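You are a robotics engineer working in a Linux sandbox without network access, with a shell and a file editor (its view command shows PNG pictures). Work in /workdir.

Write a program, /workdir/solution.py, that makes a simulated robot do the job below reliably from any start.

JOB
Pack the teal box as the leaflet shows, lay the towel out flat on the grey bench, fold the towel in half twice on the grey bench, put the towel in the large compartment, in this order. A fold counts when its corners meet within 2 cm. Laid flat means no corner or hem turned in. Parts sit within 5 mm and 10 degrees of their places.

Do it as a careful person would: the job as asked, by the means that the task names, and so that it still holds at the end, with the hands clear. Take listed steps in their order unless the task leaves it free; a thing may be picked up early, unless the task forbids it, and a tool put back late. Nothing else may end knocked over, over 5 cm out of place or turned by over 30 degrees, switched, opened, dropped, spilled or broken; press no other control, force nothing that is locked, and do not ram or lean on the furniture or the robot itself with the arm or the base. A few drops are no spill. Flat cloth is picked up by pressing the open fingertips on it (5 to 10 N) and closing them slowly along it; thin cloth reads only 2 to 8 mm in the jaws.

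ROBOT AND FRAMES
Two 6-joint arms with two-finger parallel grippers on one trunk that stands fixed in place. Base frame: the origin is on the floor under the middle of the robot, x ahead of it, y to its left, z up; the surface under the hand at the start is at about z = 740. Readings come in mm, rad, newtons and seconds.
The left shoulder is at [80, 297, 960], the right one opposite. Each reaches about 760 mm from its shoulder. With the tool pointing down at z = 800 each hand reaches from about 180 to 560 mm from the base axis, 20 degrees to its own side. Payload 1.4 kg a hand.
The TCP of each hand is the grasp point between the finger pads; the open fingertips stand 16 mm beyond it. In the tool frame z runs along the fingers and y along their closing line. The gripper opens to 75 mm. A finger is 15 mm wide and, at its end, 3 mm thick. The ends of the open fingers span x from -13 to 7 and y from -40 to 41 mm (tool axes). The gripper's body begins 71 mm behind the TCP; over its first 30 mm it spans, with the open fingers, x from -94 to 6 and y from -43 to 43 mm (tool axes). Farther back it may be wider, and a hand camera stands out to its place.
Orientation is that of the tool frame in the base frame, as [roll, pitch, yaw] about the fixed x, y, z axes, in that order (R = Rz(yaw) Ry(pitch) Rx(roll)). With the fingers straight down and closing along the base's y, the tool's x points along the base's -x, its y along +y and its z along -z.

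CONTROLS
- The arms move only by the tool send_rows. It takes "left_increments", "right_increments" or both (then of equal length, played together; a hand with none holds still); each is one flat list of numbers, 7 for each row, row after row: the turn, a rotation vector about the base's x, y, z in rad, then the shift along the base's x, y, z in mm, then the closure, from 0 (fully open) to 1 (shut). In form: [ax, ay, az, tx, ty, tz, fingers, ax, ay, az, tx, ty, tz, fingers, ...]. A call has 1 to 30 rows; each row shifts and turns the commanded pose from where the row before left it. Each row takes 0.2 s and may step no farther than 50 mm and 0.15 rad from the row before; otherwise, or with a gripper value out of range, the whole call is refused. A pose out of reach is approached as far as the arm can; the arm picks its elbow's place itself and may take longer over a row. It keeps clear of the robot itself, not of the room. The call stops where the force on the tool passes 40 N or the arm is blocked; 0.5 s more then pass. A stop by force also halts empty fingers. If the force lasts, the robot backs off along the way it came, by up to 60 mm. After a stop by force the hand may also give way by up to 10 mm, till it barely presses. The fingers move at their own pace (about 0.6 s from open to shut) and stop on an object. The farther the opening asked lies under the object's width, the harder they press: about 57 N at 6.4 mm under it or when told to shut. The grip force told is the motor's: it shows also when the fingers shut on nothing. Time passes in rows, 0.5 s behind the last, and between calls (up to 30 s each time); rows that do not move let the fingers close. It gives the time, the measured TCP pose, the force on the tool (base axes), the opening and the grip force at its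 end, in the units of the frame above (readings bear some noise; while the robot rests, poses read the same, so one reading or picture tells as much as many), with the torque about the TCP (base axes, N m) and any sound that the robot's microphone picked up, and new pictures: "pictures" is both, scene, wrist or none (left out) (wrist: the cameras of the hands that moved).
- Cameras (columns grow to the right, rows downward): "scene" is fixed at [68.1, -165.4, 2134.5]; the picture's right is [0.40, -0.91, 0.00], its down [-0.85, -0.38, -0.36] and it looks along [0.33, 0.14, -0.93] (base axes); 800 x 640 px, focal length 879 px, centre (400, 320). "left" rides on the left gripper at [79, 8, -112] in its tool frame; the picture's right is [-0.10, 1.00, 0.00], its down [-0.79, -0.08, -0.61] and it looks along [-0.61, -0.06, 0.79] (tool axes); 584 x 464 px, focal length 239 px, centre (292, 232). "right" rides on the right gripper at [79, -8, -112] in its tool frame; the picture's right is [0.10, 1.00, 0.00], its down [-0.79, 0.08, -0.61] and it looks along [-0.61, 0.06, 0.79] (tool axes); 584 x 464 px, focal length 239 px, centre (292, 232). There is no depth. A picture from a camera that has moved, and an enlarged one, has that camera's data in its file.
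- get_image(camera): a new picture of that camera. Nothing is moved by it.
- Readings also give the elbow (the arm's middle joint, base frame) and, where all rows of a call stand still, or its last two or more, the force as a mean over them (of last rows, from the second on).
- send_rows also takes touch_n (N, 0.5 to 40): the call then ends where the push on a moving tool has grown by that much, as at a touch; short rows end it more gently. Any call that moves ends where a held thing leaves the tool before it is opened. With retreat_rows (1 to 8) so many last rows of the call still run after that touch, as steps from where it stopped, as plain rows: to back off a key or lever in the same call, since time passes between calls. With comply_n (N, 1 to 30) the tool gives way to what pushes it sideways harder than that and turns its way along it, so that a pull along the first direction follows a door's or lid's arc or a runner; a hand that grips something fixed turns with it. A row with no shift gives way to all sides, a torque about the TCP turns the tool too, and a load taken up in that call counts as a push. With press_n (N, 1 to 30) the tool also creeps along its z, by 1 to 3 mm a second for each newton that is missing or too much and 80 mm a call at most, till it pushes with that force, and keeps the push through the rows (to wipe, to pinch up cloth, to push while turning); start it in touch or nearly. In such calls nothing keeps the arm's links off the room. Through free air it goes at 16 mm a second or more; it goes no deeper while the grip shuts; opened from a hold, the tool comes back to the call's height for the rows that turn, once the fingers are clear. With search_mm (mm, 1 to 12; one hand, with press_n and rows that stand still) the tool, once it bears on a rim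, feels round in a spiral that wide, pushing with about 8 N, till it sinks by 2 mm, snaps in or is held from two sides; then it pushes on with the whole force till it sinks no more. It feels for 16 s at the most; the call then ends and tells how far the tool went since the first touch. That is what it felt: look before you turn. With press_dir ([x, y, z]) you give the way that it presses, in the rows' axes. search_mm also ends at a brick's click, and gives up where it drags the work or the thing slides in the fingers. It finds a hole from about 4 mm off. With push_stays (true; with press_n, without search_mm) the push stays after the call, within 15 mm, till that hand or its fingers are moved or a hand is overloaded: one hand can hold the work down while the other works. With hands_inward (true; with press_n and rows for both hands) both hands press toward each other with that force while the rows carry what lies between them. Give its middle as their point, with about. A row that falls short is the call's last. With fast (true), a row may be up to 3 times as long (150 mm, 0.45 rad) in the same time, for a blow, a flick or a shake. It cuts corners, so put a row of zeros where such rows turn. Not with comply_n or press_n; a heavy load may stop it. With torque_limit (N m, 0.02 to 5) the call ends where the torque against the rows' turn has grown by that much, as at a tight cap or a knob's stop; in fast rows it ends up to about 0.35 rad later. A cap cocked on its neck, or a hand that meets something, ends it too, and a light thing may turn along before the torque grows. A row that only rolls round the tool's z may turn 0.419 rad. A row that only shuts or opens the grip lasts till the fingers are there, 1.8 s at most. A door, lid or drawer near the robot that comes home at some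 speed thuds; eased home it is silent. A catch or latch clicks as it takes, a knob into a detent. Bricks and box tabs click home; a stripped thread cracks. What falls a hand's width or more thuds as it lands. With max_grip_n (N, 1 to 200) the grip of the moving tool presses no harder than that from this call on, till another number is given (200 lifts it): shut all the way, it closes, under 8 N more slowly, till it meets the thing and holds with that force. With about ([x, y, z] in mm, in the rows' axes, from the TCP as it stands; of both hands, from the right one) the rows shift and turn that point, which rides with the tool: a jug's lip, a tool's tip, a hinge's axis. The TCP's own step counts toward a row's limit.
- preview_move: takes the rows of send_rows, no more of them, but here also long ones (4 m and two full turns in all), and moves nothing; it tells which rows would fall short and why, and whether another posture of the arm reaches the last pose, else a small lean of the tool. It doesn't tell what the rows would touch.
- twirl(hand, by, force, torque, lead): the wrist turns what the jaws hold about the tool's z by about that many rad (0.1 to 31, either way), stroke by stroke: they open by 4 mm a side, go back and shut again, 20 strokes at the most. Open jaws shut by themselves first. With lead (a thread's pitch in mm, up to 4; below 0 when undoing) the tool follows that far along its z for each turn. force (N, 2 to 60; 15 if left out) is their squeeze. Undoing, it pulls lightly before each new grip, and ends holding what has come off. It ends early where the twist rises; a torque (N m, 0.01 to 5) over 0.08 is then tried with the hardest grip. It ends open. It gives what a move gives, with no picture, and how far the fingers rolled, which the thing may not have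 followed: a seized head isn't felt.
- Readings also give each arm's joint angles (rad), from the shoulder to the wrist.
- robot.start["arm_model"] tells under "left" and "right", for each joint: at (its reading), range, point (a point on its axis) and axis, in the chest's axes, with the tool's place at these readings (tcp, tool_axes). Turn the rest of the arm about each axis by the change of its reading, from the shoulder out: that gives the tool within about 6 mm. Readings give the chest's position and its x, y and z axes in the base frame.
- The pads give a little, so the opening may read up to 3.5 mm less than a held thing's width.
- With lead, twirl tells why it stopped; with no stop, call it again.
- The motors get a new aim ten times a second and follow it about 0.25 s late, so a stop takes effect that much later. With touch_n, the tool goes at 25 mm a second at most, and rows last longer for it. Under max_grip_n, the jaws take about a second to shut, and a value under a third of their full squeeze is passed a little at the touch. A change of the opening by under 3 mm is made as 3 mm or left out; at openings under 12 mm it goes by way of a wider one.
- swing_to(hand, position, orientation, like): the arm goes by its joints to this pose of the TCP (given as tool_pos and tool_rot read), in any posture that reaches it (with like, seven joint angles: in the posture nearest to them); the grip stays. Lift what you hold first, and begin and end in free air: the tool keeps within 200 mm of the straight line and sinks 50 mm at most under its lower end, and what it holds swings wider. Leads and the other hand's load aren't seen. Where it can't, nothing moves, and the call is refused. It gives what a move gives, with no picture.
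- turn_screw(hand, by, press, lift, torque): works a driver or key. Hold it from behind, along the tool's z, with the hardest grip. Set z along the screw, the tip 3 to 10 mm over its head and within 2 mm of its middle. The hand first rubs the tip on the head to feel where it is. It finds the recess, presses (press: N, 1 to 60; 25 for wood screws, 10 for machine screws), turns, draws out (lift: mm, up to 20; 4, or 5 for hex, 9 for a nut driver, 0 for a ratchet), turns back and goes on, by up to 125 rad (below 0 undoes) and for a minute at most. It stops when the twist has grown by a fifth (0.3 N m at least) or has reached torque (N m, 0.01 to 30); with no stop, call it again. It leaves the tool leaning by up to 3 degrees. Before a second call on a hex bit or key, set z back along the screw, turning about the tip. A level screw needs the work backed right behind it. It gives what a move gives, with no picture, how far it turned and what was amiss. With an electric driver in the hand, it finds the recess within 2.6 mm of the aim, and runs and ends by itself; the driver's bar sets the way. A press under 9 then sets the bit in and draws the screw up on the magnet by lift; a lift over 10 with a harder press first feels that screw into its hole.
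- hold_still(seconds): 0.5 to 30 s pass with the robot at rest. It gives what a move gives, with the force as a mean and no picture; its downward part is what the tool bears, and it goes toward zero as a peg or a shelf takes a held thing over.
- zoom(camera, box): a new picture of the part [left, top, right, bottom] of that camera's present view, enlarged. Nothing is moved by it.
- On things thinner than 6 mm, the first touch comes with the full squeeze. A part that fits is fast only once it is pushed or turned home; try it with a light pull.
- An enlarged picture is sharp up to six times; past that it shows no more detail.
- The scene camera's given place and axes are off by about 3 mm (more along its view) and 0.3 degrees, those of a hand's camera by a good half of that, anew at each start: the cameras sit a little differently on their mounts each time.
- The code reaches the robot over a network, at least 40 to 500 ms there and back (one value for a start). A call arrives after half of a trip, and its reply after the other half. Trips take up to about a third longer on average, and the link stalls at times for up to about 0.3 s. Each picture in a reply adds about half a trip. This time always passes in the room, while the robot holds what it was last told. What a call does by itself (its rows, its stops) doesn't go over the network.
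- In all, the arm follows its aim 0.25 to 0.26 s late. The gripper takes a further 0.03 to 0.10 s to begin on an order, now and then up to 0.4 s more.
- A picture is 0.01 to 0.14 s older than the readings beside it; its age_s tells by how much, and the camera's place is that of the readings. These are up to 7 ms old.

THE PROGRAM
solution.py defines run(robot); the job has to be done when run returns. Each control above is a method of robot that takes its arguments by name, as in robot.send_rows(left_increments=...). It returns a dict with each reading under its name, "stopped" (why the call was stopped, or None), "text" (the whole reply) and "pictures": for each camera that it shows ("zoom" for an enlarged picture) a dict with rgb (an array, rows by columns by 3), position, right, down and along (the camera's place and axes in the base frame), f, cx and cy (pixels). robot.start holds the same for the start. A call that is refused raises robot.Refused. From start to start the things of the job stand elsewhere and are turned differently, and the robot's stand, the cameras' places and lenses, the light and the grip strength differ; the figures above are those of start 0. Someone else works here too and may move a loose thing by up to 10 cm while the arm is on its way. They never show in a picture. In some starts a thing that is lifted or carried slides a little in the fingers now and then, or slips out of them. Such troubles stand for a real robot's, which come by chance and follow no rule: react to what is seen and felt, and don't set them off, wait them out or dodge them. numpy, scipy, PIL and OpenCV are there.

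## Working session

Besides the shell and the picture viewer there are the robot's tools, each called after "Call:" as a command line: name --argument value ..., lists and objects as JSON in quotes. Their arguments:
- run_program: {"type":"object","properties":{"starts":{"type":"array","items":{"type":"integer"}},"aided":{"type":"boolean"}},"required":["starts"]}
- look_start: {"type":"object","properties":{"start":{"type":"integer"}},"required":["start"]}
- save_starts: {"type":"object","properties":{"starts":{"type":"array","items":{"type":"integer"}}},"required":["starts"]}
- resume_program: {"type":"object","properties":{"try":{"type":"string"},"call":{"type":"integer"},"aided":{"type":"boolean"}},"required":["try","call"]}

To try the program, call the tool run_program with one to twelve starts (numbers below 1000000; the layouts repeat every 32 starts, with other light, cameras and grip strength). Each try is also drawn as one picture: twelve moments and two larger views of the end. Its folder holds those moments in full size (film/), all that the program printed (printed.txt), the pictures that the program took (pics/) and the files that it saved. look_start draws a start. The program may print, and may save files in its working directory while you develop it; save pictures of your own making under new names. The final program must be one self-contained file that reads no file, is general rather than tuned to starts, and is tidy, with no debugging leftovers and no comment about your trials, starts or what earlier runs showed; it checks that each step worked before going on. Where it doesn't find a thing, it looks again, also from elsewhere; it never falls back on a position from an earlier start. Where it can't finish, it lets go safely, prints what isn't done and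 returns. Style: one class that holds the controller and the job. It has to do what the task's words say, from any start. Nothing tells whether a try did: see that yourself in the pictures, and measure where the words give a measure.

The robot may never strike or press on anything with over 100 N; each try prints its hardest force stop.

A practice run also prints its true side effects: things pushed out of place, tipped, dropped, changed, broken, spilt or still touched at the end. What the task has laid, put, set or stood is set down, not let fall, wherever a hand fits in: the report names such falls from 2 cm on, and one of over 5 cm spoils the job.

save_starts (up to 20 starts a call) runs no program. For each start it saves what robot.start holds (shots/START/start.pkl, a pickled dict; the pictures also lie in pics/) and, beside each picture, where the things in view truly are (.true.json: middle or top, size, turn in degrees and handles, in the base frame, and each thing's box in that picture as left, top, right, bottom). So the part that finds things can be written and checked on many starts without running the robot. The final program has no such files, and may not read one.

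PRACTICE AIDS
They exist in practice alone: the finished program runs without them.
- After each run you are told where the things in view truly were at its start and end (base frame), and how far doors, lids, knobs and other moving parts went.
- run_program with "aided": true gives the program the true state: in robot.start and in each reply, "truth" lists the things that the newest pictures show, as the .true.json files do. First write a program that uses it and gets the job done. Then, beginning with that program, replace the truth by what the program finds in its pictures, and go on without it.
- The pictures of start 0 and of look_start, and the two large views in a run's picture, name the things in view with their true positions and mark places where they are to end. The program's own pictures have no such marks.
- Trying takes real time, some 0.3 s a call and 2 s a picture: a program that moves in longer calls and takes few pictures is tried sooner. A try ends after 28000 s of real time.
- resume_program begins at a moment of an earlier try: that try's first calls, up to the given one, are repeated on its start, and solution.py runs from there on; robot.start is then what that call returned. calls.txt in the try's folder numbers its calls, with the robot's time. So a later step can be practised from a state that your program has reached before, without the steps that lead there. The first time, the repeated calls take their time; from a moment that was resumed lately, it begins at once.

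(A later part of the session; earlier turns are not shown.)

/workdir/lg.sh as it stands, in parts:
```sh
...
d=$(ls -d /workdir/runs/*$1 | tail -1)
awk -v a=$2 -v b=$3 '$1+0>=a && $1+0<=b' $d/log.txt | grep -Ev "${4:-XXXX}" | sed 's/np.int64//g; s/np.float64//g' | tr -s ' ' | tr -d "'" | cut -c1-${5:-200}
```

Call:
run_program --starts '[30,31,2,27,9]'

```text
start 30: the program ran to its end; ended at 549 s after 345 calls; force stops 0; side effects: none; picture: runs/019_start30/film.png
truly, at the start (base frame, mm): foam inlay middle [498.0, 170.0, 750.0], turned -88.0 degrees; orange lotion bottle middle [176.0, 182.0, 772.0], turned -73.0 degrees; blue lotion bottle middle [398.0, 187.0, 772.0], turned -164.0 degrees; green lotion bottle middle [369.0, 237.0, 772.0], turned 70.0 degrees; red lotion bottle middle [312.0, 273.0, 772.0], turned -176.0 degrees; purple wrapped soap middle [304.0, 175.0, 762.0], turned -91.0 degrees; pink wrapped soap middle [237.0, 261.0, 762.0], turned 90.0 degrees; cream wrapped soap middle [174.0, 242.0, 762.0], turned -158.0 degrees; towel middle [290.0, -27.0, 762.0], its own corners [[270.0, 46.0, 762.0], [332.0, -18.0, 742.0], [307.0, 50.0, 743.0], [195.0, -127.0, 743.0]], 24% lying open; grey bench top [495.0, -180.0, 740.0], turned -90.0 degrees; large compartment top [292.0, 430.0, 744.0], turned -90.0 degrees; yellow t-shirt middle [397.0, -390.0, 762.0], its own corners (two of the hem, then the upper outer ends) [[346.0, -413.0, 743.0], [401.0, -384.0, 742.0], [429.0, -452.0, 741.0], [353.0, -275.0, 741.0]], the middle of its top edge [442.0, -355.0, 742.0], 22% lying open; teal box middle [340.0, 430.0, 758.0], turned -90.0 degrees; gift box leaflet middle [682.0, 336.0, 873.0], turned -97.0 degrees
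truly, at the end (base frame, mm): foam inlay middle [441.0, 428.0, 754.0], turned -91.0 degrees; orange lotion bottle middle [465.0, 500.0, 776.0], turned 61.0 degrees; blue lotion bottle middle [464.0, 452.0, 776.0], turned -92.0 degrees; green lotion bottle middle [462.0, 404.0, 776.0], turned 131.0 degrees; red lotion bottle middle [461.0, 357.0, 776.0], turned -100.0 degrees; purple wrapped soap middle [419.0, 491.0, 766.0], turned -91.0 degrees; pink wrapped soap middle [420.0, 430.0, 766.0], turned 89.0 degrees; cream wrapped soap middle [419.0, 365.0, 766.0], turned -91.0 degrees; towel middle [290.0, -27.0, 762.0], its own corners [[270.0, 46.0, 762.0], [332.0, -18.0, 742.0], [307.0, 50.0, 743.0], [195.0, -127.0, 743.0]], 24% lying open; grey bench top [495.0, -180.0, 740.0], turned -90.0 degrees; large compartment top [293.0, 430.0, 744.0], turned -91.0 degrees; pink sample box middle [345.0, 655.0, 748.0], turned 0.0 degrees; teal box middle [341.0, 429.0, 758.0], turned -91.0 degrees; folded yellow t-shirt middle [340.0, -795.0, 771.0], turned -89.0 degrees; folded yellow t-shirt middle [350.0, -791.0, 750.0], turned -91.0 degrees; yellow t-shirt middle [397.0, -390.0, 762.0], its own corners (two of the hem, then the upper outer ends) [[346.0, -413.0, 743.0], [401.0, -384.0, 742.0], [429.0, -452.0, 741.0], [353.0, -275.0, 741.0]], the middle of its top edge [442.0, -355.0, 742.0], 22% lying open
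truly, parts that move: white mailer right back ear turns from 90 (shut) to 0 (open) degrees: 0 at the start, 0 to 0 on the way, 0 at the end; white mailer right lid wing turns from 90 (shut) to 0 (open) degrees: 0 at the start, 0 to 0 on the way, 0 at the end; white mailer right inner wall turns from 90 (shut) to 0 (open) degrees: 0 at the start, 0 to 0 on the way, 0 at the end; white mailer right wall top turns from 90 (shut) to 0 (open) degrees: 0 at the start, 0 to 0 on the way, 0 at the end; white mailer right outer wall turns from 90 (shut) to 0 (open) degrees: -0 at the start, -0 to -0 on the way, -0 at the end; white mailer right front ear turns from 90 (shut) to 0 (open) degrees: -0 at the start, -0 to -0 on the way, -0 at the end

start 31: the program ran to its end; ended at 324 s after 203 calls; force stops 0; side effects: none; picture: runs/019_start31/film.png
truly, at the start (base frame, mm): foam inlay middle [512.0, 97.0, 750.0], turned -73.0 degrees; orange lotion bottle middle [204.0, 123.0, 772.0], turned -151.0 degrees; blue lotion bottle middle [384.0, 117.0, 772.0], turned -94.0 degrees; green lotion bottle middle [172.0, 244.0, 772.0], turned -52.0 degrees; red lotion bottle middle [308.0, 190.0, 772.0], turned -85.0 degrees; purple wrapped soap middle [244.0, 192.0, 762.0], turned 132.0 degrees; pink wrapped soap middle [389.0, 204.0, 762.0], turned 123.0 degrees; cream wrapped soap middle [326.0, 123.0, 762.0], turned 93.0 degrees; towel middle [333.0, -61.0, 762.0], its own corners [[303.0, 7.0, 755.0], [369.0, -53.0, 742.0], [352.0, 9.0, 743.0], [229.0, -154.0, 743.0]], 23% lying open; grey bench top [495.0, -230.0, 740.0], turned -90.0 degrees; large compartment top [292.0, 380.0, 744.0], turned -90.0 degrees; yellow t-shirt middle [397.0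, -440.0, 762.0], its own corners (two of the hem, then the upper outer ends) [[346.0, -463.0, 743.0], [401.0, -434.0, 742.0], [429.0, -502.0, 741.0], [353.0, -325.0, 741.0]], the middle of its top edge [442.0, -405.0, 742.0], 22% lying open; teal box middle [340.0, 380.0, 758.0], turned -90.0 degrees; gift box leaflet middle [705.0, 126.0, 873.0], turned -91.0 degrees; pink sample box middle [345.0, 605.0, 748.0], turned 0.0 degrees
truly, at the end (base frame, mm): foam inlay middle [442.0, 375.0, 754.0], turned -90.0 degrees; orange lotion bottle middle [204.0, 123.0, 772.0], turned -151.0 degrees; blue lotion bottle middle [384.0, 117.0, 772.0], turned -94.0 degrees; green lotion bottle middle [172.0, 244.0, 772.0], turned -52.0 degrees; red lotion bottle middle [462.0, 304.0, 776.0], turned -67.0 degrees; purple wrapped soap middle [244.0, 192.0, 762.0], turned 132.0 degrees; pink wrapped soap middle [389.0, 204.0, 762.0], turned 123.0 degrees; cream wrapped soap middle [326.0, 123.0, 762.0], turned 93.0 degrees; towel middle [333.0, -61.0, 762.0], its own corners [[303.0, 7.0, 755.0], [369.0, -53.0, 742.0], [352.0, 9.0, 743.0], [229.0, -154.0, 743.0]], 23% lying open; grey bench top [495.0, -230.0, 740.0], turned -90.0 degrees; large compartment top [291.0, 378.0, 744.0], turned -90.0 degrees; white mailer right inner wall middle [210.0, 621.0, 741.0], turned to 0.0 degrees (shut 90.0, open 0.0); white mailer right wall top middle [210.0, 655.0, 741.0], turned to 0.0 degrees (shut 90.0, open 0.0); white mailer right front ear middle [123.0, 700.0, 741.0], turned to -0.0 degrees (shut 90.0, open 0.0); white mailer right outer wall middle [210.0, 690.0, 741.0], turned to -0.0 degrees (shut 90.0, open 0.0); white mailer right back ear middle [297.0, 700.0, 741.0], turned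 to 0.0 degrees (shut 90.0, open 0.0)
truly, parts that move: white mailer right back ear turns from 90 (shut) to 0 (open) degrees: 0 at the start, 0 to 0 on the way, 0 at the end; white mailer front wall turns from 90 (shut) to 0 (open) degrees: 0 at the start, 0 to 0 on the way, 0 at the end; white mailer back wall turns from 90 (shut) to 0 (open) degrees: -0 at the start, -0 to -0 on the way, -0 at the end; white mailer right inner wall turns from 90 (shut) to 0 (open) degrees: 0 at the start, 0 to 0 on the way, 0 at the end; white mailer right wall top turns from 90 (shut) to 0 (open) degrees: 0 at the start, 0 to 0 on the way, 0 at the end; white mailer right front ear turns from 90 (shut) to 0 (open) degrees: -0 at the start, -0 to -0 on the way, -0 at the end; white mailer right outer wall turns from 90 (shut) to 0 (open) degrees: -0 at the start, -0 to -0 on the way, -0 at the end; white mailer right lid wing turns from 90 (shut) to 0 (open) degrees: 0 at the start, 0 to 0 on the way, 0 at the end
the arm was stopped: out of reach
the arm was stopped: out of reach
the arm was stopped: out of reach
the arm was stopped: out of reach
the arm was stopped: out of reach
no hand reaches the green
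no hand reaches the green
no hand reaches the green
Setback('the green is not in its place') <FrameSummary file /workdir/dev/main.py, line 1410 in pack>

start 2: the program ran to its end; ended at 206 s after 130 calls; force stops 0; side effects: none; picture: runs/019_start2/film.png
truly, at the start (base frame, mm): foam inlay middle [504.0, 175.0, 750.0], turned -83.0 degrees; orange lotion bottle middle [201.0, 158.0, 772.0], turned -74.0 degrees; blue lotion bottle middle [697.0, 61.0, 772.0], turned 20.0 degrees; green lotion bottle middle [307.0, 171.0, 772.0], turned -53.0 degrees; red lotion bottle middle [402.0, 244.0, 772.0], turned 178.0 degrees; purple wrapped soap middle [396.0, 187.0, 762.0], turned -17.0 degrees; pink wrapped soap middle [621.0, 288.0, 762.0], turned 63.0 degrees; cream wrapped soap middle [267.0, 285.0, 762.0], turned -93.0 degrees; towel middle [438.0, -42.0, 764.0], its own corners [[401.0, 31.0, 744.0], [469.0, -26.0, 743.0], [445.0, 34.0, 743.0], [358.0, -145.0, 743.0]], 22% lying open; grey bench top [545.0, -180.0, 740.0], turned -90.0 degrees; large compartment top [342.0, 430.0, 744.0], turned -90.0 degrees; teal box middle [390.0, 430.0, 758.0], turned -90.0 degrees; yellow t-shirt middle [447.0, -390.0, 762.0], its own corners (two of the hem, then the upper outer ends) [[397.0, -413.0, 743.0], [451.0, -384.0, 742.0], [480.0, -452.0, 741.0], [403.0, -275.0, 741.0]], the middle of its top edge [492.0, -355.0, 742.0], 22% lying open
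truly, at the end (base frame, mm): foam inlay middle [492.0, 431.0, 754.0], turned -90.0 degrees; orange lotion bottle middle [201.0, 158.0, 772.0], turned -74.0 degrees; blue lotion bottle middle [697.0, 61.0, 772.0], turned 20.0 degrees; green lotion bottle middle [513.0, 406.0, 776.0], turned -22.0 degrees; red lotion bottle middle [513.0, 359.0, 776.0], turned -168.0 degrees; purple wrapped soap middle [396.0, 187.0, 762.0], turned -17.0 degrees; pink wrapped soap middle [621.0, 288.0, 762.0], turned 63.0 degrees; cream wrapped soap middle [267.0, 285.0, 762.0], turned -93.0 degrees; towel middle [438.0, -42.0, 764.0], its own corners [[401.0, 31.0, 744.0], [469.0, -26.0, 743.0], [445.0, 34.0, 743.0], [358.0, -145.0, 743.0]], 22% lying open; grey bench top [545.0, -180.0, 740.0], turned -90.0 degrees; large compartment top [341.0, 430.0, 744.0], turned -90.0 degrees; white mailer right inner wall middle [260.0, 671.0, 741.0], turned to 0.0 degrees (shut 90.0, open 0.0); white mailer right front ear middle [173.0, 750.0, 741.0], turned to -0.0 degrees (shut 90.0, open 0.0); white mailer right wall top middle [260.0, 705.0, 741.0], turned to 0.0 degrees (shut 90.0, open 0.0); white mailer right outer wall middle [260.0, 740.0, 741.0], turned to -0.0 degrees (shut 90.0, open 0.0); pink sample box middle [395.0, 655.0, 748.0], turned 0.0 degrees
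truly, parts that move: white mailer right inner wall turns from 90 (shut) to 0 (open) degrees: 0 at the start, 0 to 0 on the way, 0 at the end; white mailer right front ear turns from 90 (shut) to 0 (open) degrees: -0 at the start, -0 to -0 on the way, -0 at the end; white mailer right wall top turns from 90 (shut) to 0 (open) degrees: 0 at the start, 0 to 0 on the way, 0 at the end; white mailer right outer wall turns from 90 (shut) to 0 (open) degrees: -0 at the start, -0 to -0 on the way, -0 at the end; white mailer right lid wing turns from 90 (shut) to 0 (open) degrees: 0 at the start, 0 to 0 on the way, 0 at the end
the blue is not in sight
the blue is not in sight
the blue is not in sight
the blue is not in sight
the blue is not in sight
the blue is not in sight
the blue is not in sight
the blue is not in sight
Setback('the blue is not in its place') <FrameSummary file /workdir/dev/main.py, line 1410 in pack>

start 27: the program ran to its end; ended at 496 s after 237 calls; force stops 0; side effects: none; picture: runs/019_start27/film.png
truly, at the start (base frame, mm): foam inlay middle [612.0, 96.0, 750.0], turned -98.0 degrees; orange lotion bottle middle [279.0, 67.0, 772.0], turned 68.0 degrees; blue lotion bottle middle [695.0, -74.0, 772.0], turned 106.0 degrees; green lotion bottle middle [504.0, 80.0, 772.0], turned -21.0 degrees; red lotion bottle middle [401.0, 187.0, 772.0], turned -89.0 degrees; purple wrapped soap middle [312.0, 144.0, 762.0], turned 99.0 degrees; pink wrapped soap middle [365.0, 70.0, 762.0], turned -34.0 degrees; cream wrapped soap middle [414.0, 133.0, 762.0], turned -92.0 degrees; towel middle [408.0, -94.0, 764.0], its own corners [[394.0, -20.0, 757.0], [448.0, -85.0, 743.0], [433.0, -25.0, 743.0], [312.0, -174.0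, 743.0]], 22% lying open; grey bench top [595.0, -280.0, 740.0], turned -90.0 degrees; large compartment top [392.0, 330.0, 744.0], turned -90.0 degrees; teal box middle [440.0, 330.0, 758.0], turned -90.0 degrees
truly, at the end (base frame, mm): foam inlay middle [539.0, 331.0, 754.0], turned -90.0 degrees; orange lotion bottle middle [560.0, 401.0, 776.0], turned 173.0 degrees; blue lotion bottle middle [560.0, 354.0, 776.0], turned 170.0 degrees; green lotion bottle middle [560.0, 308.0, 776.0], turned 10.0 degrees; red lotion bottle middle [560.0, 261.0, 776.0], turned -70.0 degrees; purple wrapped soap middle [312.0, 144.0, 762.0], turned 99.0 degrees; pink wrapped soap middle [365.0, 70.0, 762.0], turned -34.0 degrees; cream wrapped soap middle [416.0, 135.0, 762.0], turned -89.0 degrees; towel middle [408.0, -94.0, 764.0], its own corners [[394.0, -20.0, 757.0], [448.0, -85.0, 743.0], [433.0, -25.0, 743.0], [312.0, -174.0, 743.0]], 22% lying open; grey bench top [595.0, -280.0, 740.0], turned -90.0 degrees; large compartment top [391.0, 330.0, 744.0], turned -90.0 degrees; teal box middle [439.0, 330.0, 758.0], turned -90.0 degrees; yellow t-shirt middle [497.0, -490.0, 762.0], its own corners (two of the hem, then the upper outer ends) [[446.0, -513.0, 743.0], [501.0, -484.0, 742.0], [529.0, -552.0, 741.0], [453.0, -375.0, 741.0]], the middle of its top edge [542.0, -455.0, 742.0], 22% lying open; gift box leaflet middle [818.0, 207.0, 873.0], turned -88.0 degrees
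truly, parts that move: white mailer right inner wall turns from 90 (shut) to 0 (open) degrees: 0 at the start, 0 to 0 on the way, 0 at the end; white mailer right wall top turns from 90 (shut) to 0 (open) degrees: 0 at the start, 0 to 0 on the way, 0 at the end; white mailer right outer wall turns from 90 (shut) to 0 (open) degrees: -0 at the start, -0 to -0 on the way, -0 at the end; white mailer right back ear turns from 90 (shut) to 0 (open) degrees: 0 at the start, 0 to 0 on the way, 0 at the end; white mailer front wall turns from 90 (shut) to 0 (open) degrees: 0 at the start, 0 to 0 on the way, 0 at the end; white mailer right front ear turns from 90 (shut) to 0 (open) degrees: -0 at the start, -0 to -0 on the way, -0 at the end; white mailer right lid wing turns from 90 (shut) to 0 (open) degrees: 0 at the start, 0 to 0 on the way, 0 at the end
the arm was stopped: stopped in row 6 (left hand): the held thing left the tool; the commanded pose is now the measured one
the cream is not where it was
the cream is not where it was
the cream is not where it was
the cream is not where it was
the cream is not where it was
the cream is not where it was
the cream is not where it was
Setback('the cream is not in its place') <FrameSummary file /workdir/dev/main.py, line 1410 in pack>

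start 9: the program ran to its end; ended at 1527 s after 951 calls; force stops 0; side effects: none; picture: runs/019_start9/film.png
truly, at the start (base frame, mm): foam inlay middle [567.0, 250.0, 750.0], turned 93.0 degrees; orange lotion bottle middle [211.0, 177.0, 772.0], turned -168.0 degrees; blue lotion bottle middle [391.0, 236.0, 772.0], turned 172.0 degrees; green lotion bottle middle [228.0, 296.0, 772.0], turned 165.0 degrees; red lotion bottle middle [457.0, 306.0, 772.0], turned 162.0 degrees; purple wrapped soap middle [458.0, 247.0, 762.0], turned 152.0 degrees; pink wrapped soap middle [388.0, 326.0, 762.0], turned 102.0 degrees; cream wrapped soap middle [265.0, 230.0, 762.0], turned -44.0 degrees; towel middle [378.0, 57.0, 762.0], its own corners [[363.0, 133.0, 766.0], [423.0, 67.0, 743.0], [405.0, 134.0, 743.0], [283.0, -56.0, 744.0]], 27% lying open; grey bench top [545.0, -130.0, 740.0], turned -90.0 degrees; large compartment top [342.0, 480.0, 744.0], turned -90.0 degrees; teal box middle [390.0, 480.0, 758.0], turned -90.0 degrees; yellow t-shirt middle [447.0, -340.0, 762.0], its own corners (two of the hem, then the upper outer ends) [[397.0, -363.0, 743.0], [451.0, -334.0, 742.0], [480.0, -402.0, 741.0], [403.0, -225.0, 741.0]], the middle of its top edge [492.0, -305.0, 742.0], 22% lying open
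truly, at the end (base frame, mm): foam inlay middle [491.0, 474.0, 754.0], turned -91.0 degrees; orange lotion bottle middle [513.0, 545.0, 776.0], turned 11.0 degrees; blue lotion bottle middle [512.0, 498.0, 776.0], turned -156.0 degrees; green lotion bottle middle [511.0, 451.0, 776.0], turned -63.0 degrees; red lotion bottle middle [510.0, 404.0, 776.0], turned -168.0 degrees; purple wrapped soap middle [470.0, 538.0, 766.0], turned -92.0 degrees; pink wrapped soap middle [471.0, 473.0, 766.0], turned 89.0 degrees; cream wrapped soap middle [470.0, 411.0, 766.0], turned -91.0 degrees; towel middle [378.0, 57.0, 762.0], its own corners [[363.0, 133.0, 766.0], [423.0, 67.0, 743.0], [405.0, 134.0, 743.0], [283.0, -56.0, 744.0]], 27% lying open; grey bench top [545.0, -130.0, 740.0], turned -90.0 degrees; large compartment top [341.0, 478.0, 744.0], turned -91.0 degrees; white mailer right inner wall middle [260.0, 721.0, 741.0], turned to 0.0 degrees (shut 90.0, open 0.0); white mailer right wall top middle [260.0, 755.0, 741.0], turned to 0.0 degrees (shut 90.0, open 0.0); white mailer right front ear middle [173.0, 800.0, 741.0], turned to -0.0 degrees (shut 90.0, open 0.0); white mailer right outer wall middle [260.0, 790.0, 741.0], turned to -0.0 degrees (shut 90.0, open 0.0); folded yellow t-shirt middle [390.0, -745.0, 771.0], turned -89.0 degrees
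truly, parts that move: white mailer right inner wall turns from 90 (shut) to 0 (open) degrees: 0 at the start, 0 to 0 on the way, 0 at the end; white mailer right wall top turns from 90 (shut) to 0 (open) degrees: 0 at the start, 0 to 0 on the way, 0 at the end; white mailer right outer wall turns from 90 (shut) to 0 (open) degrees: -0 at the start, -0 to -0 on the way, -0 at the end; white mailer right front ear turns from 90 (shut) to 0 (open) degrees: -0 at the start, -0 to -0 on the way, -0 at the end; white mailer right back ear turns from 90 (shut) to 0 (open) degrees: 0 at the start, 0 to 0 on the way, 0 at the end; white mailer right lid wing turns from 90 (shut) to 0 (open) degrees: 0 at the start, 0 to 0 on the way, 0 at the end
the box is not where it was
the inlay does not go into its place
the arm was stopped: out of reach
the inlay does not go into its place
the arm was stopped: out of reach
the arm was stopped: out of reach
the orange does not go into its place
the arm was stopped: stopped in row 6 (left hand): the held thing left the tool; the commanded pose is now the measured one
the arm was stopped: stopped in row 5 (left hand): the held thing left the tool; the commanded pose is now the measured one
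the arm was stopped: stopped in row 8 (left hand): the held thing left the tool; the commanded pose is now the measured one
the pink does not go into its place
the pink does not go into its place
the arm was stopped: stopped in row 8 (left hand): the held thing left the tool; the commanded pose is now the measured one
the arm was stopped: stopped in row 6 (left hand): the held thing left the tool; the commanded pose is now the measured one
```

```bash
cd /workdir; f(){ grep "$2" runs/019_start$1/log.txt | sed 's/np.int64//g' | tr -s ' ' | tr -d "'"| cut -c1-${4:-200} | tail -$3; echo; }; f 31 " stop " 2 330; f 2 "blue" 6 120; f 27 "cream" 5 230; f 9 " stop None" 3 330; grep "plan\|SETB\|not in\|seat " runs/019_start9/log.txt | grep -v "seat.*\(red\|green\|blue\|orange\|inlay\|cream\)" | tr -s ' ' | tr -d "'" | cut -c1-95 | head -36
```

```text
280 stop None [(left hand out of reach, approached as far as the arm can, "row 2 (row 2: the arm would meet the robots body; short by 6.0 mm and 0.0 rad)")]
298 stop None [(left hand out of reach, approached as far as the arm can, "row 2 (row 2: the arm would meet the robots body; short by 4.0 mm and 0.017 rad)")]

202 SETBACK the blue is not in sight
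202 track blue 87 0.11 [522.77 455.23 776.03] [ 0.04 -0.07 -0. ]
202 find blue 0.0
202 find blue 0.0
202 SETBACK the blue is not in sight
main.Setback: the blue is not in its place

489 track cream 133 0.97 [402.58 130.49 815.67] [ 0.52 -8.77 -0. ]
489 plan cream 6 1.6 [(left, 22, 0, [520.0, 273.0, 766.0], 0)]
495 look left [ 0.16 -0.03 -0.07 -0.3 -0.12 0.26] {box: (209, 0.95), inlay: (212, 0.99), red: (66, 0.74), green: (65, 0.94), blue: (67, 0.94), orange: (66, 1.0), cream: (163, 0.35), pink: (132, 1.0), purple: (58, 1.0)}
495 SETBACK the cream is not where it was
main.Setback: the cream is not in its place

561 stop None [(left hand out of reach, approached as far as the arm can, row 1 (row 1: joint 4 at its end (1 is at the shoulder); short by 7.0 mm and 0.035 rad))]
573 stop None [(left hand out of reach, approached as far as the arm can, row 3 (row 3: joint 4 at its end (1 is at the shoulder); short by 10.0 mm and 0.017 rad))]
955 stop None [(left hand out of reach, approached as far as the arm can, row 1 (row 1: joint 4 at its end (1 is at the shoulder); short by 4.0 mm and 0.017 rad))]

94 plan inlay 2 2.67 [(left, 172, 0, [499.0, 484.0, 748.0], 0)]
94 plan inlay 2 2.75 [(left, 173, 0, [499.0, 484.0, 748.0], 0)]
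94 plan inlay 2 2.77 [(left, 171, 0, [499.0, 484.0, 748.0], 0)]
94 plan inlay 2 2.92 [(left, 186, 0, [499.0, 484.0, 748.0], 0)]
94 plan inlay 2 2.99 [(left, 185, 0, [499.0, 484.0, 748.0], 0)]
94 plan inlay 2 3.02 [(left, 174, 0, [499.0, 484.0, 748.0], 0)]
94 plan inlay 2 3.03 [(left, 187, 0, [499.0, 484.0, 748.0], 0)]
94 plan inlay 2 3.05 [(left, 170, 0, [499.0, 484.0, 748.0], 0)]
94 plan inlay 2 3.25 [(left, 184, 0, [499.0, 484.0, 748.0], 0)]
94 plan inlay 2 3.25 [(left, 148, 0, [499.0, 484.0, 748.0], 0)]
143 not in [ 0.07 -0.12 0. -2.06 -1.62 63.42]
147 SETBACK the box is not where it was
173 plan inlay 2 2.98 [(left, 172, 0, [499.0, 484.0, 749.0], 0)]
173 plan inlay 2 3.02 [(left, 171, 0, [499.0, 484.0, 749.0], 0)]
173 plan inlay 2 3.14 [(left, 173, 0, [499.0, 484.0, 749.0], 0)]
173 plan inlay 2 3.2 [(left, 186, 0, [499.0, 484.0, 749.0], 0)]
173 plan inlay 2 3.25 [(left, 170, 0, [499.0, 484.0, 749.0], 0)]
173 plan inlay 2 3.26 [(left, 187, 0, [499.0, 484.0, 749.0], 0)]
173 plan inlay 2 3.33 [(left, 185, 0, [499.0, 484.0, 749.0], 0)]
173 plan inlay 2 3.43 [(left, 148, 0, [499.0, 484.0, 749.0], 0)]
229 not in [ 0.07 -0.13 0. -0.47 0.4 67.74]
254 not in [ 0.06 -0.13 0.01 -2.61 0.81 61.6 ]
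279 not in [ 0.06 -0.13 0. -2.44 0.79 62.29]
306 not in [ 0.07 -0.15 -0.01 1.06 0.84 64.86]
331 not in [ 0.06 -0.13 0. -3.53 -2.1 62.5 ]
333 SETBACK the inlay does not go into its place
357 plan inlay 2 2.54 [(left, 172, 0, [498.0, 484.0, 749.0], 0)]
357 plan inlay 2 2.59 [(left, 171, 0, [498.0, 484.0, 749.0], 0)]
357 plan inlay 2 2.67 [(left, 173, 0, [498.0, 484.0, 749.0], 0)]
357 plan inlay 2 2.77 [(left, 186, 0, [498.0, 484.0, 749.0], 0)]
357 plan inlay 2 2.81 [(left, 170, 0, [498.0, 484.0, 749.0], 0)]
367 SETBACK the arm was stopped: out of reach
374 plan inlay 2 2.54 [(left, 172, 0, [498.0, 484.0, 749.0], 0)]
374 plan inlay 2 2.59 [(left, 171, 0, [498.0, 484.0, 749.0], 0)]
374 plan inlay 2 2.67 [(left, 173, 0, [498.0, 484.0, 749.0], 0)]
374 plan inlay 2 2.77 [(left, 186, 0, [498.0, 484.0, 749.0], 0)]
```

```bash
cd /workdir; ls; wc -l src/*.py; cat build.sh mk.sh lg.sh; cat src/a_head.py src/b_geom.py
```

```text
build.sh
dev
lg.sh
mk.sh
pics
runs
shots
solution.py
src
start0
   55 src/a_head.py
  288 src/b_geom.py
  309 src/c_vis.py
  113 src/d_plan.py
  189 src/e_ctl.py
  235 src/f_see.py
  222 src/g_pack.py
   14 src/z_run.py
 1425 total
#!/bin/bash
cd /workdir/src; cat [a-z]_*.py > /workdir/dev/main.py
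#!/bin/bash
printf 'import sys\nsys.path.insert(0,"/workdir/dev")\nfrom %s import run\n' $1 > /workdir/solution.py; date
#!/bin/bash
# lg.sh RUNSUFFIX t0 t1 [exclude regex]
d=$(ls -d /workdir/runs/*$1 | tail -1)
awk -v a=$2 -v b=$3 '$1+0>=a && $1+0<=b' $d/log.txt | grep -Ev "${4:-XXXX}" | sed 's/np.int64//g; s/np.float64//g' | tr -s ' ' | tr -d "'" | cut -c1-${5:-200}
"""Pack the bath gift box, then lay out, fold and stow the towel.

Lengths are in mm and angles in rad. A pose is a 4 x 4 matrix in the base frame, as the scene
camera sees it. The arms' readings are corrected with what the hand cameras see of the box.
"""
import contextlib
import itertools
from types import SimpleNamespace as Record

import cv2
import numpy as np

DEG = np.pi / 180
UP = np.array([0.0, 0.0, 1.0])
HANDS = ('left', 'right')
BENCH = 740.0

# The robot.
OPEN, GRIP_FORCE = 75.0, {'inlay': 22.0, 'bottle': 35.0, 'soap': 35.0}
FRICTION_LAG = np.array([0.3, 1.25, 0.9, 0.85, 0.85, 0.75]) * DEG
JOINT_GIVE = np.array([0.4, 0.07, 0.04, 0.04, 0.2, 0.15])
GIVE_RANGE = np.array([0.35, 3.0, 3.0, 3.0, 0.9, 0.9]) * DEG
STEADY = np.array([0.05, 0.06, 0.07, 0.1, 0.12, 0.2]) * DEG
PLATE_FRONT, PLATE_SIDE, PLATE_BOTTOM, PLATE_TOP = 157.0, 432.0, 795.0, 856.0
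FINGER_OUTLINE = [(7, 16, 3), (-7, 16, 3), (7, 4, 5), (-13, 4, 5), (7, -10, 8), (-21, -10, 8),
                  (7, -25, 11), (-31, -25, 11), (7, -40, 14), (-45, -40, 14), (7, -55, 18),
                  (-66, -55, 18)]
HOVER, TRAVEL_HEIGHT, SPARE = 70.0, 885.0, 14.0
# How far off the joint readings, the arm's base and the hand camera's mount may be.
ARM_DOUBT = np.r_[np.array([0.7, 0.7, 1.0, 3.0, 3.0, 3.0]) * DEG, 8, 8, 6, 1.7, 1.7, 1.7]

# The map of the bench.
MAP_CORNER, MAP_CELL, MAP_SHAPE = np.array([60.0, -750.0]), 2.5, (320, 600)

# The gift set. In the box's and the inlay's frame x points to the far wall and y to the left.
BOX_SIZE, WALL, FLOOR = (302.0, 206.0, 36.0), 3.0, 4.0
DIVIDER_X, SMALL_X, LARGE_X = 53.5, 101.5, -48.0
SIZES = {'inlay': (90.0, 197.0, 20.0), 'bottle': (26.0, 26.0, 64.0), 'soap': (24.0, 42.0, 44.0)}
BAND = 4.5
HOLE_SIZES = {'bottle': (29.0, 29.0), 'soap': (27.0, 45.0)}
LEAFLET = {
    'red': ('bottle', 21.5, -70.5),
    'green': ('bottle', 21.5, -23.5),
    'blue': ('bottle', 21.5, 23.5),
    'orange': ('bottle', 21.5, 70.5),
    'cream': ('soap', -21.5, -63.0),
    'pink': ('soap', -21.5, 0.0),
    'purple': ('soap', -21.5, 63.0),
}
# Colours as log(red / green), log(blue / green), once the picture is white-balanced.
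COLOURS = {
    'red': (0.68, 0.08), 'green': (-0.46, -0.24), 'blue': (-0.24, 0.47), 'orange': (0.58, -0.5),
    'cream': (0.065, -0.16), 'pink': (0.4, 0.15), 'purple': (0.41, 0.68), 'gold': (0.17, -0.7),
    'teal': (-0.8, 0.05), 'towel': (0.49, 0.21),
}


# ---------------------------------------------------------------- geometry

def unit(v):
    return v / (np.linalg.norm(v, axis=-1, keepdims=True) + 1e-12)


def rotation(vector):
    return cv2.Rodrigues(np.array(vector, float))[0]


def rotation_vector(matrix):
    axis = (matrix - matrix.T)[[2, 0, 1], [1, 2, 0]] / 2
    cosine = (np.trace(matrix) - 1) / 2
    if cosine < -0.9:
        return cv2.Rodrigues(np.ascontiguousarray(matrix))[0].ravel()
    return unit(axis) * np.arctan2(np.linalg.norm(axis), cosine)


def pose(position=(0, 0, 0), turn=None):
    result = np.eye(4)
    result[:3, 3] = position
    if turn is not None:
        result[:3, :3] = turn
    return result


def level_pose(x, y, z, yaw=0.0):
    return pose((x, y, z), rotation(UP * yaw))


def tool_pose(position, yaw, tilt=0.0):
    """The tool with its fingers down, leaning by tilt toward the heading yaw."""
    return pose(position, rotation(UP * yaw) @ rotation((0, -tilt, 0)) @ np.diag([-1.0, 1, -1]))


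def heading(vector):
    return np.arctan2(vector[1], vector[0])


def wrap(angle):
    return (angle + np.pi) % (2 * np.pi) - np.pi


def transform(frame, points):
    return np.asarray(points, float) @ frame[:3, :3].T + frame[:3, 3]


def shifted(frame, shift):
    return pose(frame[:3, 3] + shift, frame[:3, :3])


def nudged(frame, step):
    """The pose turned about its origin by step[:3] and shifted by step[3:], in base axes."""
    return pose(frame[:3, 3] + step[3:], rotation(step[:3]) @ frame[:3, :3])


def gap(target, frame):
    """The step that nudges frame to target."""
    return np.r_[rotation_vector(target[:3, :3] @ frame[:3, :3].T), target[:3, 3] - frame[:3, 3]]


def line(start, end, step=30.0, turn=0.1):
    """Poses on the straight way from start (left out) to end."""
    way = gap(end, start)
    count = int(np.ceil(max(np.linalg.norm(way[3:]) / step, np.linalg.norm(way[:3]) / turn, 1)))
    return [nudged(start, way * (i + 1) / count) for i in range(count)]


def rectangle(x, y, length, width, z):
    signs = np.array([(-1, -1, 0), (1, -1, 0), (1, 1, 0), (-1, 1, 0)])
    return (x, y, z) + signs * (length / 2, width / 2, 0)


def ring(radius, z, count=24):
    angles = np.arange(count) * 2 * np.pi / count
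    return np.c_[radius * np.cos(angles), radius * np.sin(angles), np.full(count, z)]


def block_corners(centre, half):
    return np.array(centre) + np.array(list(itertools.product((-1, 1), repeat=3))) * half


def along_outline(corners, spacing, closed=True):
    """Evenly spaced points on a polygon and its direction at each."""
    corners = np.vstack([corners, corners[:1]]) if closed else np.asarray(corners)
    sides = np.diff(corners, axis=0)
    ends = np.r_[0, np.cumsum(np.linalg.norm(sides, axis=1))]
    at = np.arange(spacing / 2, ends[-1], spacing)
    side = np.searchsorted(ends, at) - 1
    directions = unit(sides[side])
    return corners[side] + directions * (at - ends[side])[:, None], directions


def jacobian(function, x, step=1e-4):
    """How the pose function(x) is nudged by each element of x."""
    here = function(x)
    return np.array([gap(function(x + step * e), here) / step for e in np.eye(len(x))]).T


# ---------------------------------------------------------------- kinematics

def measure_arm(model, chest):
    """Link lengths and joint ranges out of the robot's own arm model."""
    joints = [0, 1, 3, 4, 5, 6]
    points = np.array(model['point'])[joints] + chest
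    axes = unit(np.array(model['axis'])[joints])
    upper, lower = points[2] - points[1], points[3] - points[2]
    wrist = points[4] + axes[4] * ((points[3] - points[4]) @ axes[4])
    return Record(
        base=np.r_[points[0, :2], points[1, 2]],
        side=np.sign(axes[0, 2]),
        limits=np.array(model['range'])[joints],
        lengths=np.linalg.norm([(points[1] - points[0]) * (1, 1, 0), upper, lower,
                                wrist - points[3]], axis=1),
        straight=model['at'][3] - np.arccos(unit(upper) @ unit(lower)),
        reach=np.array(model['tool_axes']) @ (np.array(model['tcp']) + chest - wrist))


def forward(arm, q):
    """The tool's pose at the joint angles q."""
    out = np.array([np.cos(q[0]), arm.side * np.sin(q[0]), 0])
    pitches = np.array([np.pi / 2, q[1], q[1] + q[2] - arm.straight, q[1] + q[2] + q[3]])
    links = np.outer(np.sin(pitches), out) + np.outer(np.cos(pitches), UP)
    swing, roll = arm.side * (np.pi / 2 - q[4]), arm.side * q[5]
    across = np.array([-out[1], out[0], 0])
    z = links[3] * np.cos(swing) + across * np.sin(swing)
    x0 = out * np.cos(pitches[3]) - UP * np.sin(pitches[3])
    y0 = across * np.cos(swing) - links[3] * np.sin(swing)
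    axes = np.array([x0 * np.cos(roll) + y0 * np.sin(roll),
                     y0 * np.cos(roll) - x0 * np.sin(roll), z]).T
    return pose(arm.base + arm.lengths @ links + axes @ arm.reach, axes)


def inverse(arm, tools):
    """Joint angles for one tool pose or an array of them; a straight elbow where out of reach."""
    x, z = tools[..., :3, 0], tools[..., :3, 2]
    wrist = tools[..., :3, 3] - tools[..., :3, :3] @ arm.reach - arm.base
    yaw = np.arctan2(wrist[..., 1], wrist[..., 0])
    out = np.stack([np.cos(yaw), np.sin(yaw), 0 * yaw], -1)
    swing = np.arcsin(np.clip(np.cross(out, z)[..., 2], -1, 1))
    pitch = np.arctan2((z * out).sum(-1), z[..., 2]) % (2 * np.pi)
    offset, upper, lower, link = arm.lengths
    ahead = np.hypot(wrist[..., 0], wrist[..., 1]) - offset - link * np.sin(pitch)
    above = wrist[..., 2] - link * np.cos(pitch)
    cosine = (ahead ** 2 + above ** 2 - upper ** 2 - lower ** 2) / (2 * upper * lower)
    bend = np.arccos(np.clip(cosine, -1, 1))
    shoulder = (np.arctan2(ahead, above)
                - np.arctan2(lower * np.sin(bend), upper + lower * np.cos(bend)))
    elbow = bend + arm.straight
    x0 = out * np.cos(pitch)[..., None] - UP * np.sin(pitch)[..., None]
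    roll = np.arctan2((np.cross(x0, x) * z).sum(-1), (x0 * x).sum(-1))
    return np.stack([arm.side * yaw, shoulder, elbow, pitch - shoulder - elbow,
                     np.pi / 2 - arm.side * swing, arm.side * roll], -1)


def joints_for(arm, tools):
    """Joint readings at which the tool truly has these poses."""
    tools = np.array(tools)
    tools[..., :3, 3] -= arm.errors[6:9]
    return inverse(arm, tools) - arm.errors[:6]


def give(lead):
    """How far a motor's reading runs ahead of its joint when the command leads by this much."""
    return JOINT_GIVE * np.clip(lead, -GIVE_RANGE, GIVE_RANGE)


def slack(arm, q):
    """How far the joints are from their nearest end, or the elbow from being straight."""
    ends = np.minimum(q - arm.limits[:, 0], arm.limits[:, 1] - q).min(-1)
    return np.minimum(ends, (q[..., 2] - arm.straight - 0.2) / 3)


def plate_block():
    """The plate that the arms stand on, as a block (frame, centre, half size)."""
    return (pose(), (0, 0, (PLATE_TOP + PLATE_BOTTOM) / 2),
            (PLATE_FRONT + 3, PLATE_SIDE, (PLATE_TOP - PLATE_BOTTOM) / 2))


def hand_points(opening):
    """Points on the outside of the hand and its camera, in the tool frame."""
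    fingers = [(x, side * (opening / 2 + share * thick), z) for x, z, thick in FINGER_OUTLINE
               for side in (-1, 1) for share in (0, 1)]
    body = itertools.product((6, -27, -60, -94), np.linspace(-56, 56, 8), (-71, -105))
    camera = block_corners((86, 0, -121), (15, 22, 15))
    boom = [(x, 0, -118) for x in (25, 45, 65)] + [(86, 0, -100), (104, 0, -121)]
    wrist = [(-44 + 45 * np.cos(a), 45 * np.sin(a), -165) for a in np.arange(8) * np.pi / 4]
    return np.vstack([fingers, list(body), camera, boom, wrist, [(-135, 0, -175)]])


def hand_blocks(tool, opening):
    """The hand as blocks (frame, centre, half size) that hide things from a camera."""
    fingers = [(tool, (x, side * (opening / 2 + thick), z), (wide, thick + 1, long))
               for x, z, wide, thick, long in ((-2, 4, 10, 3, 13), (-14, -28, 22, 7, 19),
                                               (-43, -59, 50, 12, 12)) for side in (-1, 1)]
    return fingers + [(tool, (-44, 0, -125), (52, 62, 55))]


# ---------------------------------------------------------------- the things' shapes

def new_thing(name, kind, frame=None):
    return Record(name=name, kind=kind, pose=frame, seated=False)


def body_points(kind):
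    """Points whose convex hull is the coloured body of a bottle or a soap."""
    if kind == 'bottle':
        return np.vstack([ring(11.5, -32), ring(13, -30), ring(13, 14), ring(9, 19.5)])
    inner = block_corners((0, 0, 0), np.array(SIZES['soap']) / 2 - 2.5)
    directions = [d for d in itertools.product((0, 1), repeat=3) if any(d)]
    return np.vstack([inner + 2.5 * np.sign(inner) * unit(np.array(d)) for d in directions])


def cap_points():
    return np.vstack([ring(8.5, 20.5), ring(8.5, 30.5), ring(7.3, 32)])


def solid_blocks(thing):
    """A thing as blocks (frame, centre, half size); a part's body comes first."""
    if thing.kind == 'box':
        length, width, height = np.array(BOX_SIZE) / 2
        blocks = [((x, 0, height), (WALL / 2, width, height))
                  for x in (WALL / 2 - length, DIVIDER_X, length - WALL / 2)]
        blocks += [((0, side * (width - WALL / 2), height), (length, WALL / 2, height))
                   for side in (-1, 1)]
        blocks.append(((0, 0, FLOOR / 2), (length, width, FLOOR / 2)))
    elif thing.kind == 'bottle':
        blocks = [((0, 0, -7), (12.5, 12.5, 25)), ((0, 0, 25), (8.5, 8.5, 7))]
    else:
        blocks = [((0, 0, 0), np.array(SIZES[thing.kind]) / 2)]
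    return [(thing.pose, centre, half) for centre, half in blocks]


def hidden(points, eye, blocks):
    """Which points the blocks hide from the eye."""
    result = np.zeros(len(points), bool)
    for frame, centre, half in blocks:
        origin = (eye - frame[:3, 3]) @ frame[:3, :3] - centre
        rays = (points - eye) @ frame[:3, :3] + 1e-9
        a, b = (-np.array(half) - origin) / rays, (np.array(half) - origin) / rays
        enter, leave = np.minimum(a, b).max(1), np.maximum(a, b).min(1)
        result |= (enter < leave) & (leave > 0) & (enter < 0.99)
    return result


def outlines(thing, view):
    """The thing's edges in groups (points, directions, colour), with that colour on their left."""
    def silhouette(corners):
        pixels = project(view, transform(thing.pose, corners)).astype(np.float32)
        hull = cv2.convexHull(pixels, clockwise=True, returnPoints=False).ravel()
        return np.hstack(along_outline(corners[hull], 1.5))

    def lines(polygons, spacing):
        return np.vstack([np.zeros((0, 6))] + [
            np.hstack(along_outline(corners, spacing, len(corners) > 2)) for corners in polygons])

    eye = transform(np.linalg.inv(thing.pose), view.pose[:3, 3])
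    if thing.kind == 'box':
        length, width, height = BOX_SIZE
        rim = rectangle(0, 0, length, width, height)
        teal = [rectangle(0, 0, length - 2 * WALL, width - 2 * WALL, height)[::-1]]
        teal += [np.array([a, b]) - UP * height * ((eye - a) @ np.cross(b - a, UP) > 0)
                 for a, b in zip(rim, np.roll(rim, -1, 0))]
        divider = rectangle(DIVIDER_X, 0, WALL, width - 2 * WALL, height)
        groups = [(lines(teal, 5), 'teal'), (lines([divider], 6), 'white')]
    elif thing.kind == 'inlay':
        length, width, height = SIZES['inlay']
        loops = [rectangle(x, y, *HOLE_SIZES[kind], height / 2)[::-1]
                 for kind, x, y in LEAFLET.values()]
        groups = [(lines(loops + [rectangle(0, 0, length, width, height / 2)], 3.5), 'white')]
    elif thing.kind == 'bottle':
        body, cap = silhouette(body_points('bottle')), silhouette(cap_points())
        free = ~hidden(body[:, :3], eye, [(pose(), (0, 0, 26), (9, 9, 7))])
        beyond = cap[:, :3] + 40 * unit(cap[:, :3] - eye)
        neck = hidden(beyond, eye, [(pose(), (0, 0, -7), (10.5, 10.5, 25))]) & (eye[2] > 20)
        groups = [(body[free], thing.name), (cap[neck] * (1, 1, 1, -1, -1, -1), thing.name)]
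    else:
        body, half, band = silhouette(body_points('soap')), np.array(SIZES['soap']) / 2, []
        for axis, side in itertools.product((0, 2), (-1, 1)):
            normal = np.eye(3)[axis] * np.sign(eye[axis])
            if unit(eye - half * normal) @ normal > 0.3:
                run = np.cross(normal, (0, side, 0)) * (half[2 - axis] - 3)
                band.append(half * normal + (0, side * BAND, 0) + np.array([-run, run]))
        groups = [(body[np.abs(body[:, 1]) > BAND + 3], thing.name), (lines(band, 2.5), 'gold')]
    return [(transform(thing.pose, edges[:, :3]), edges[:, 3:] @ thing.pose[:3, :3].T, colour)
            for edges, colour in groups]
```

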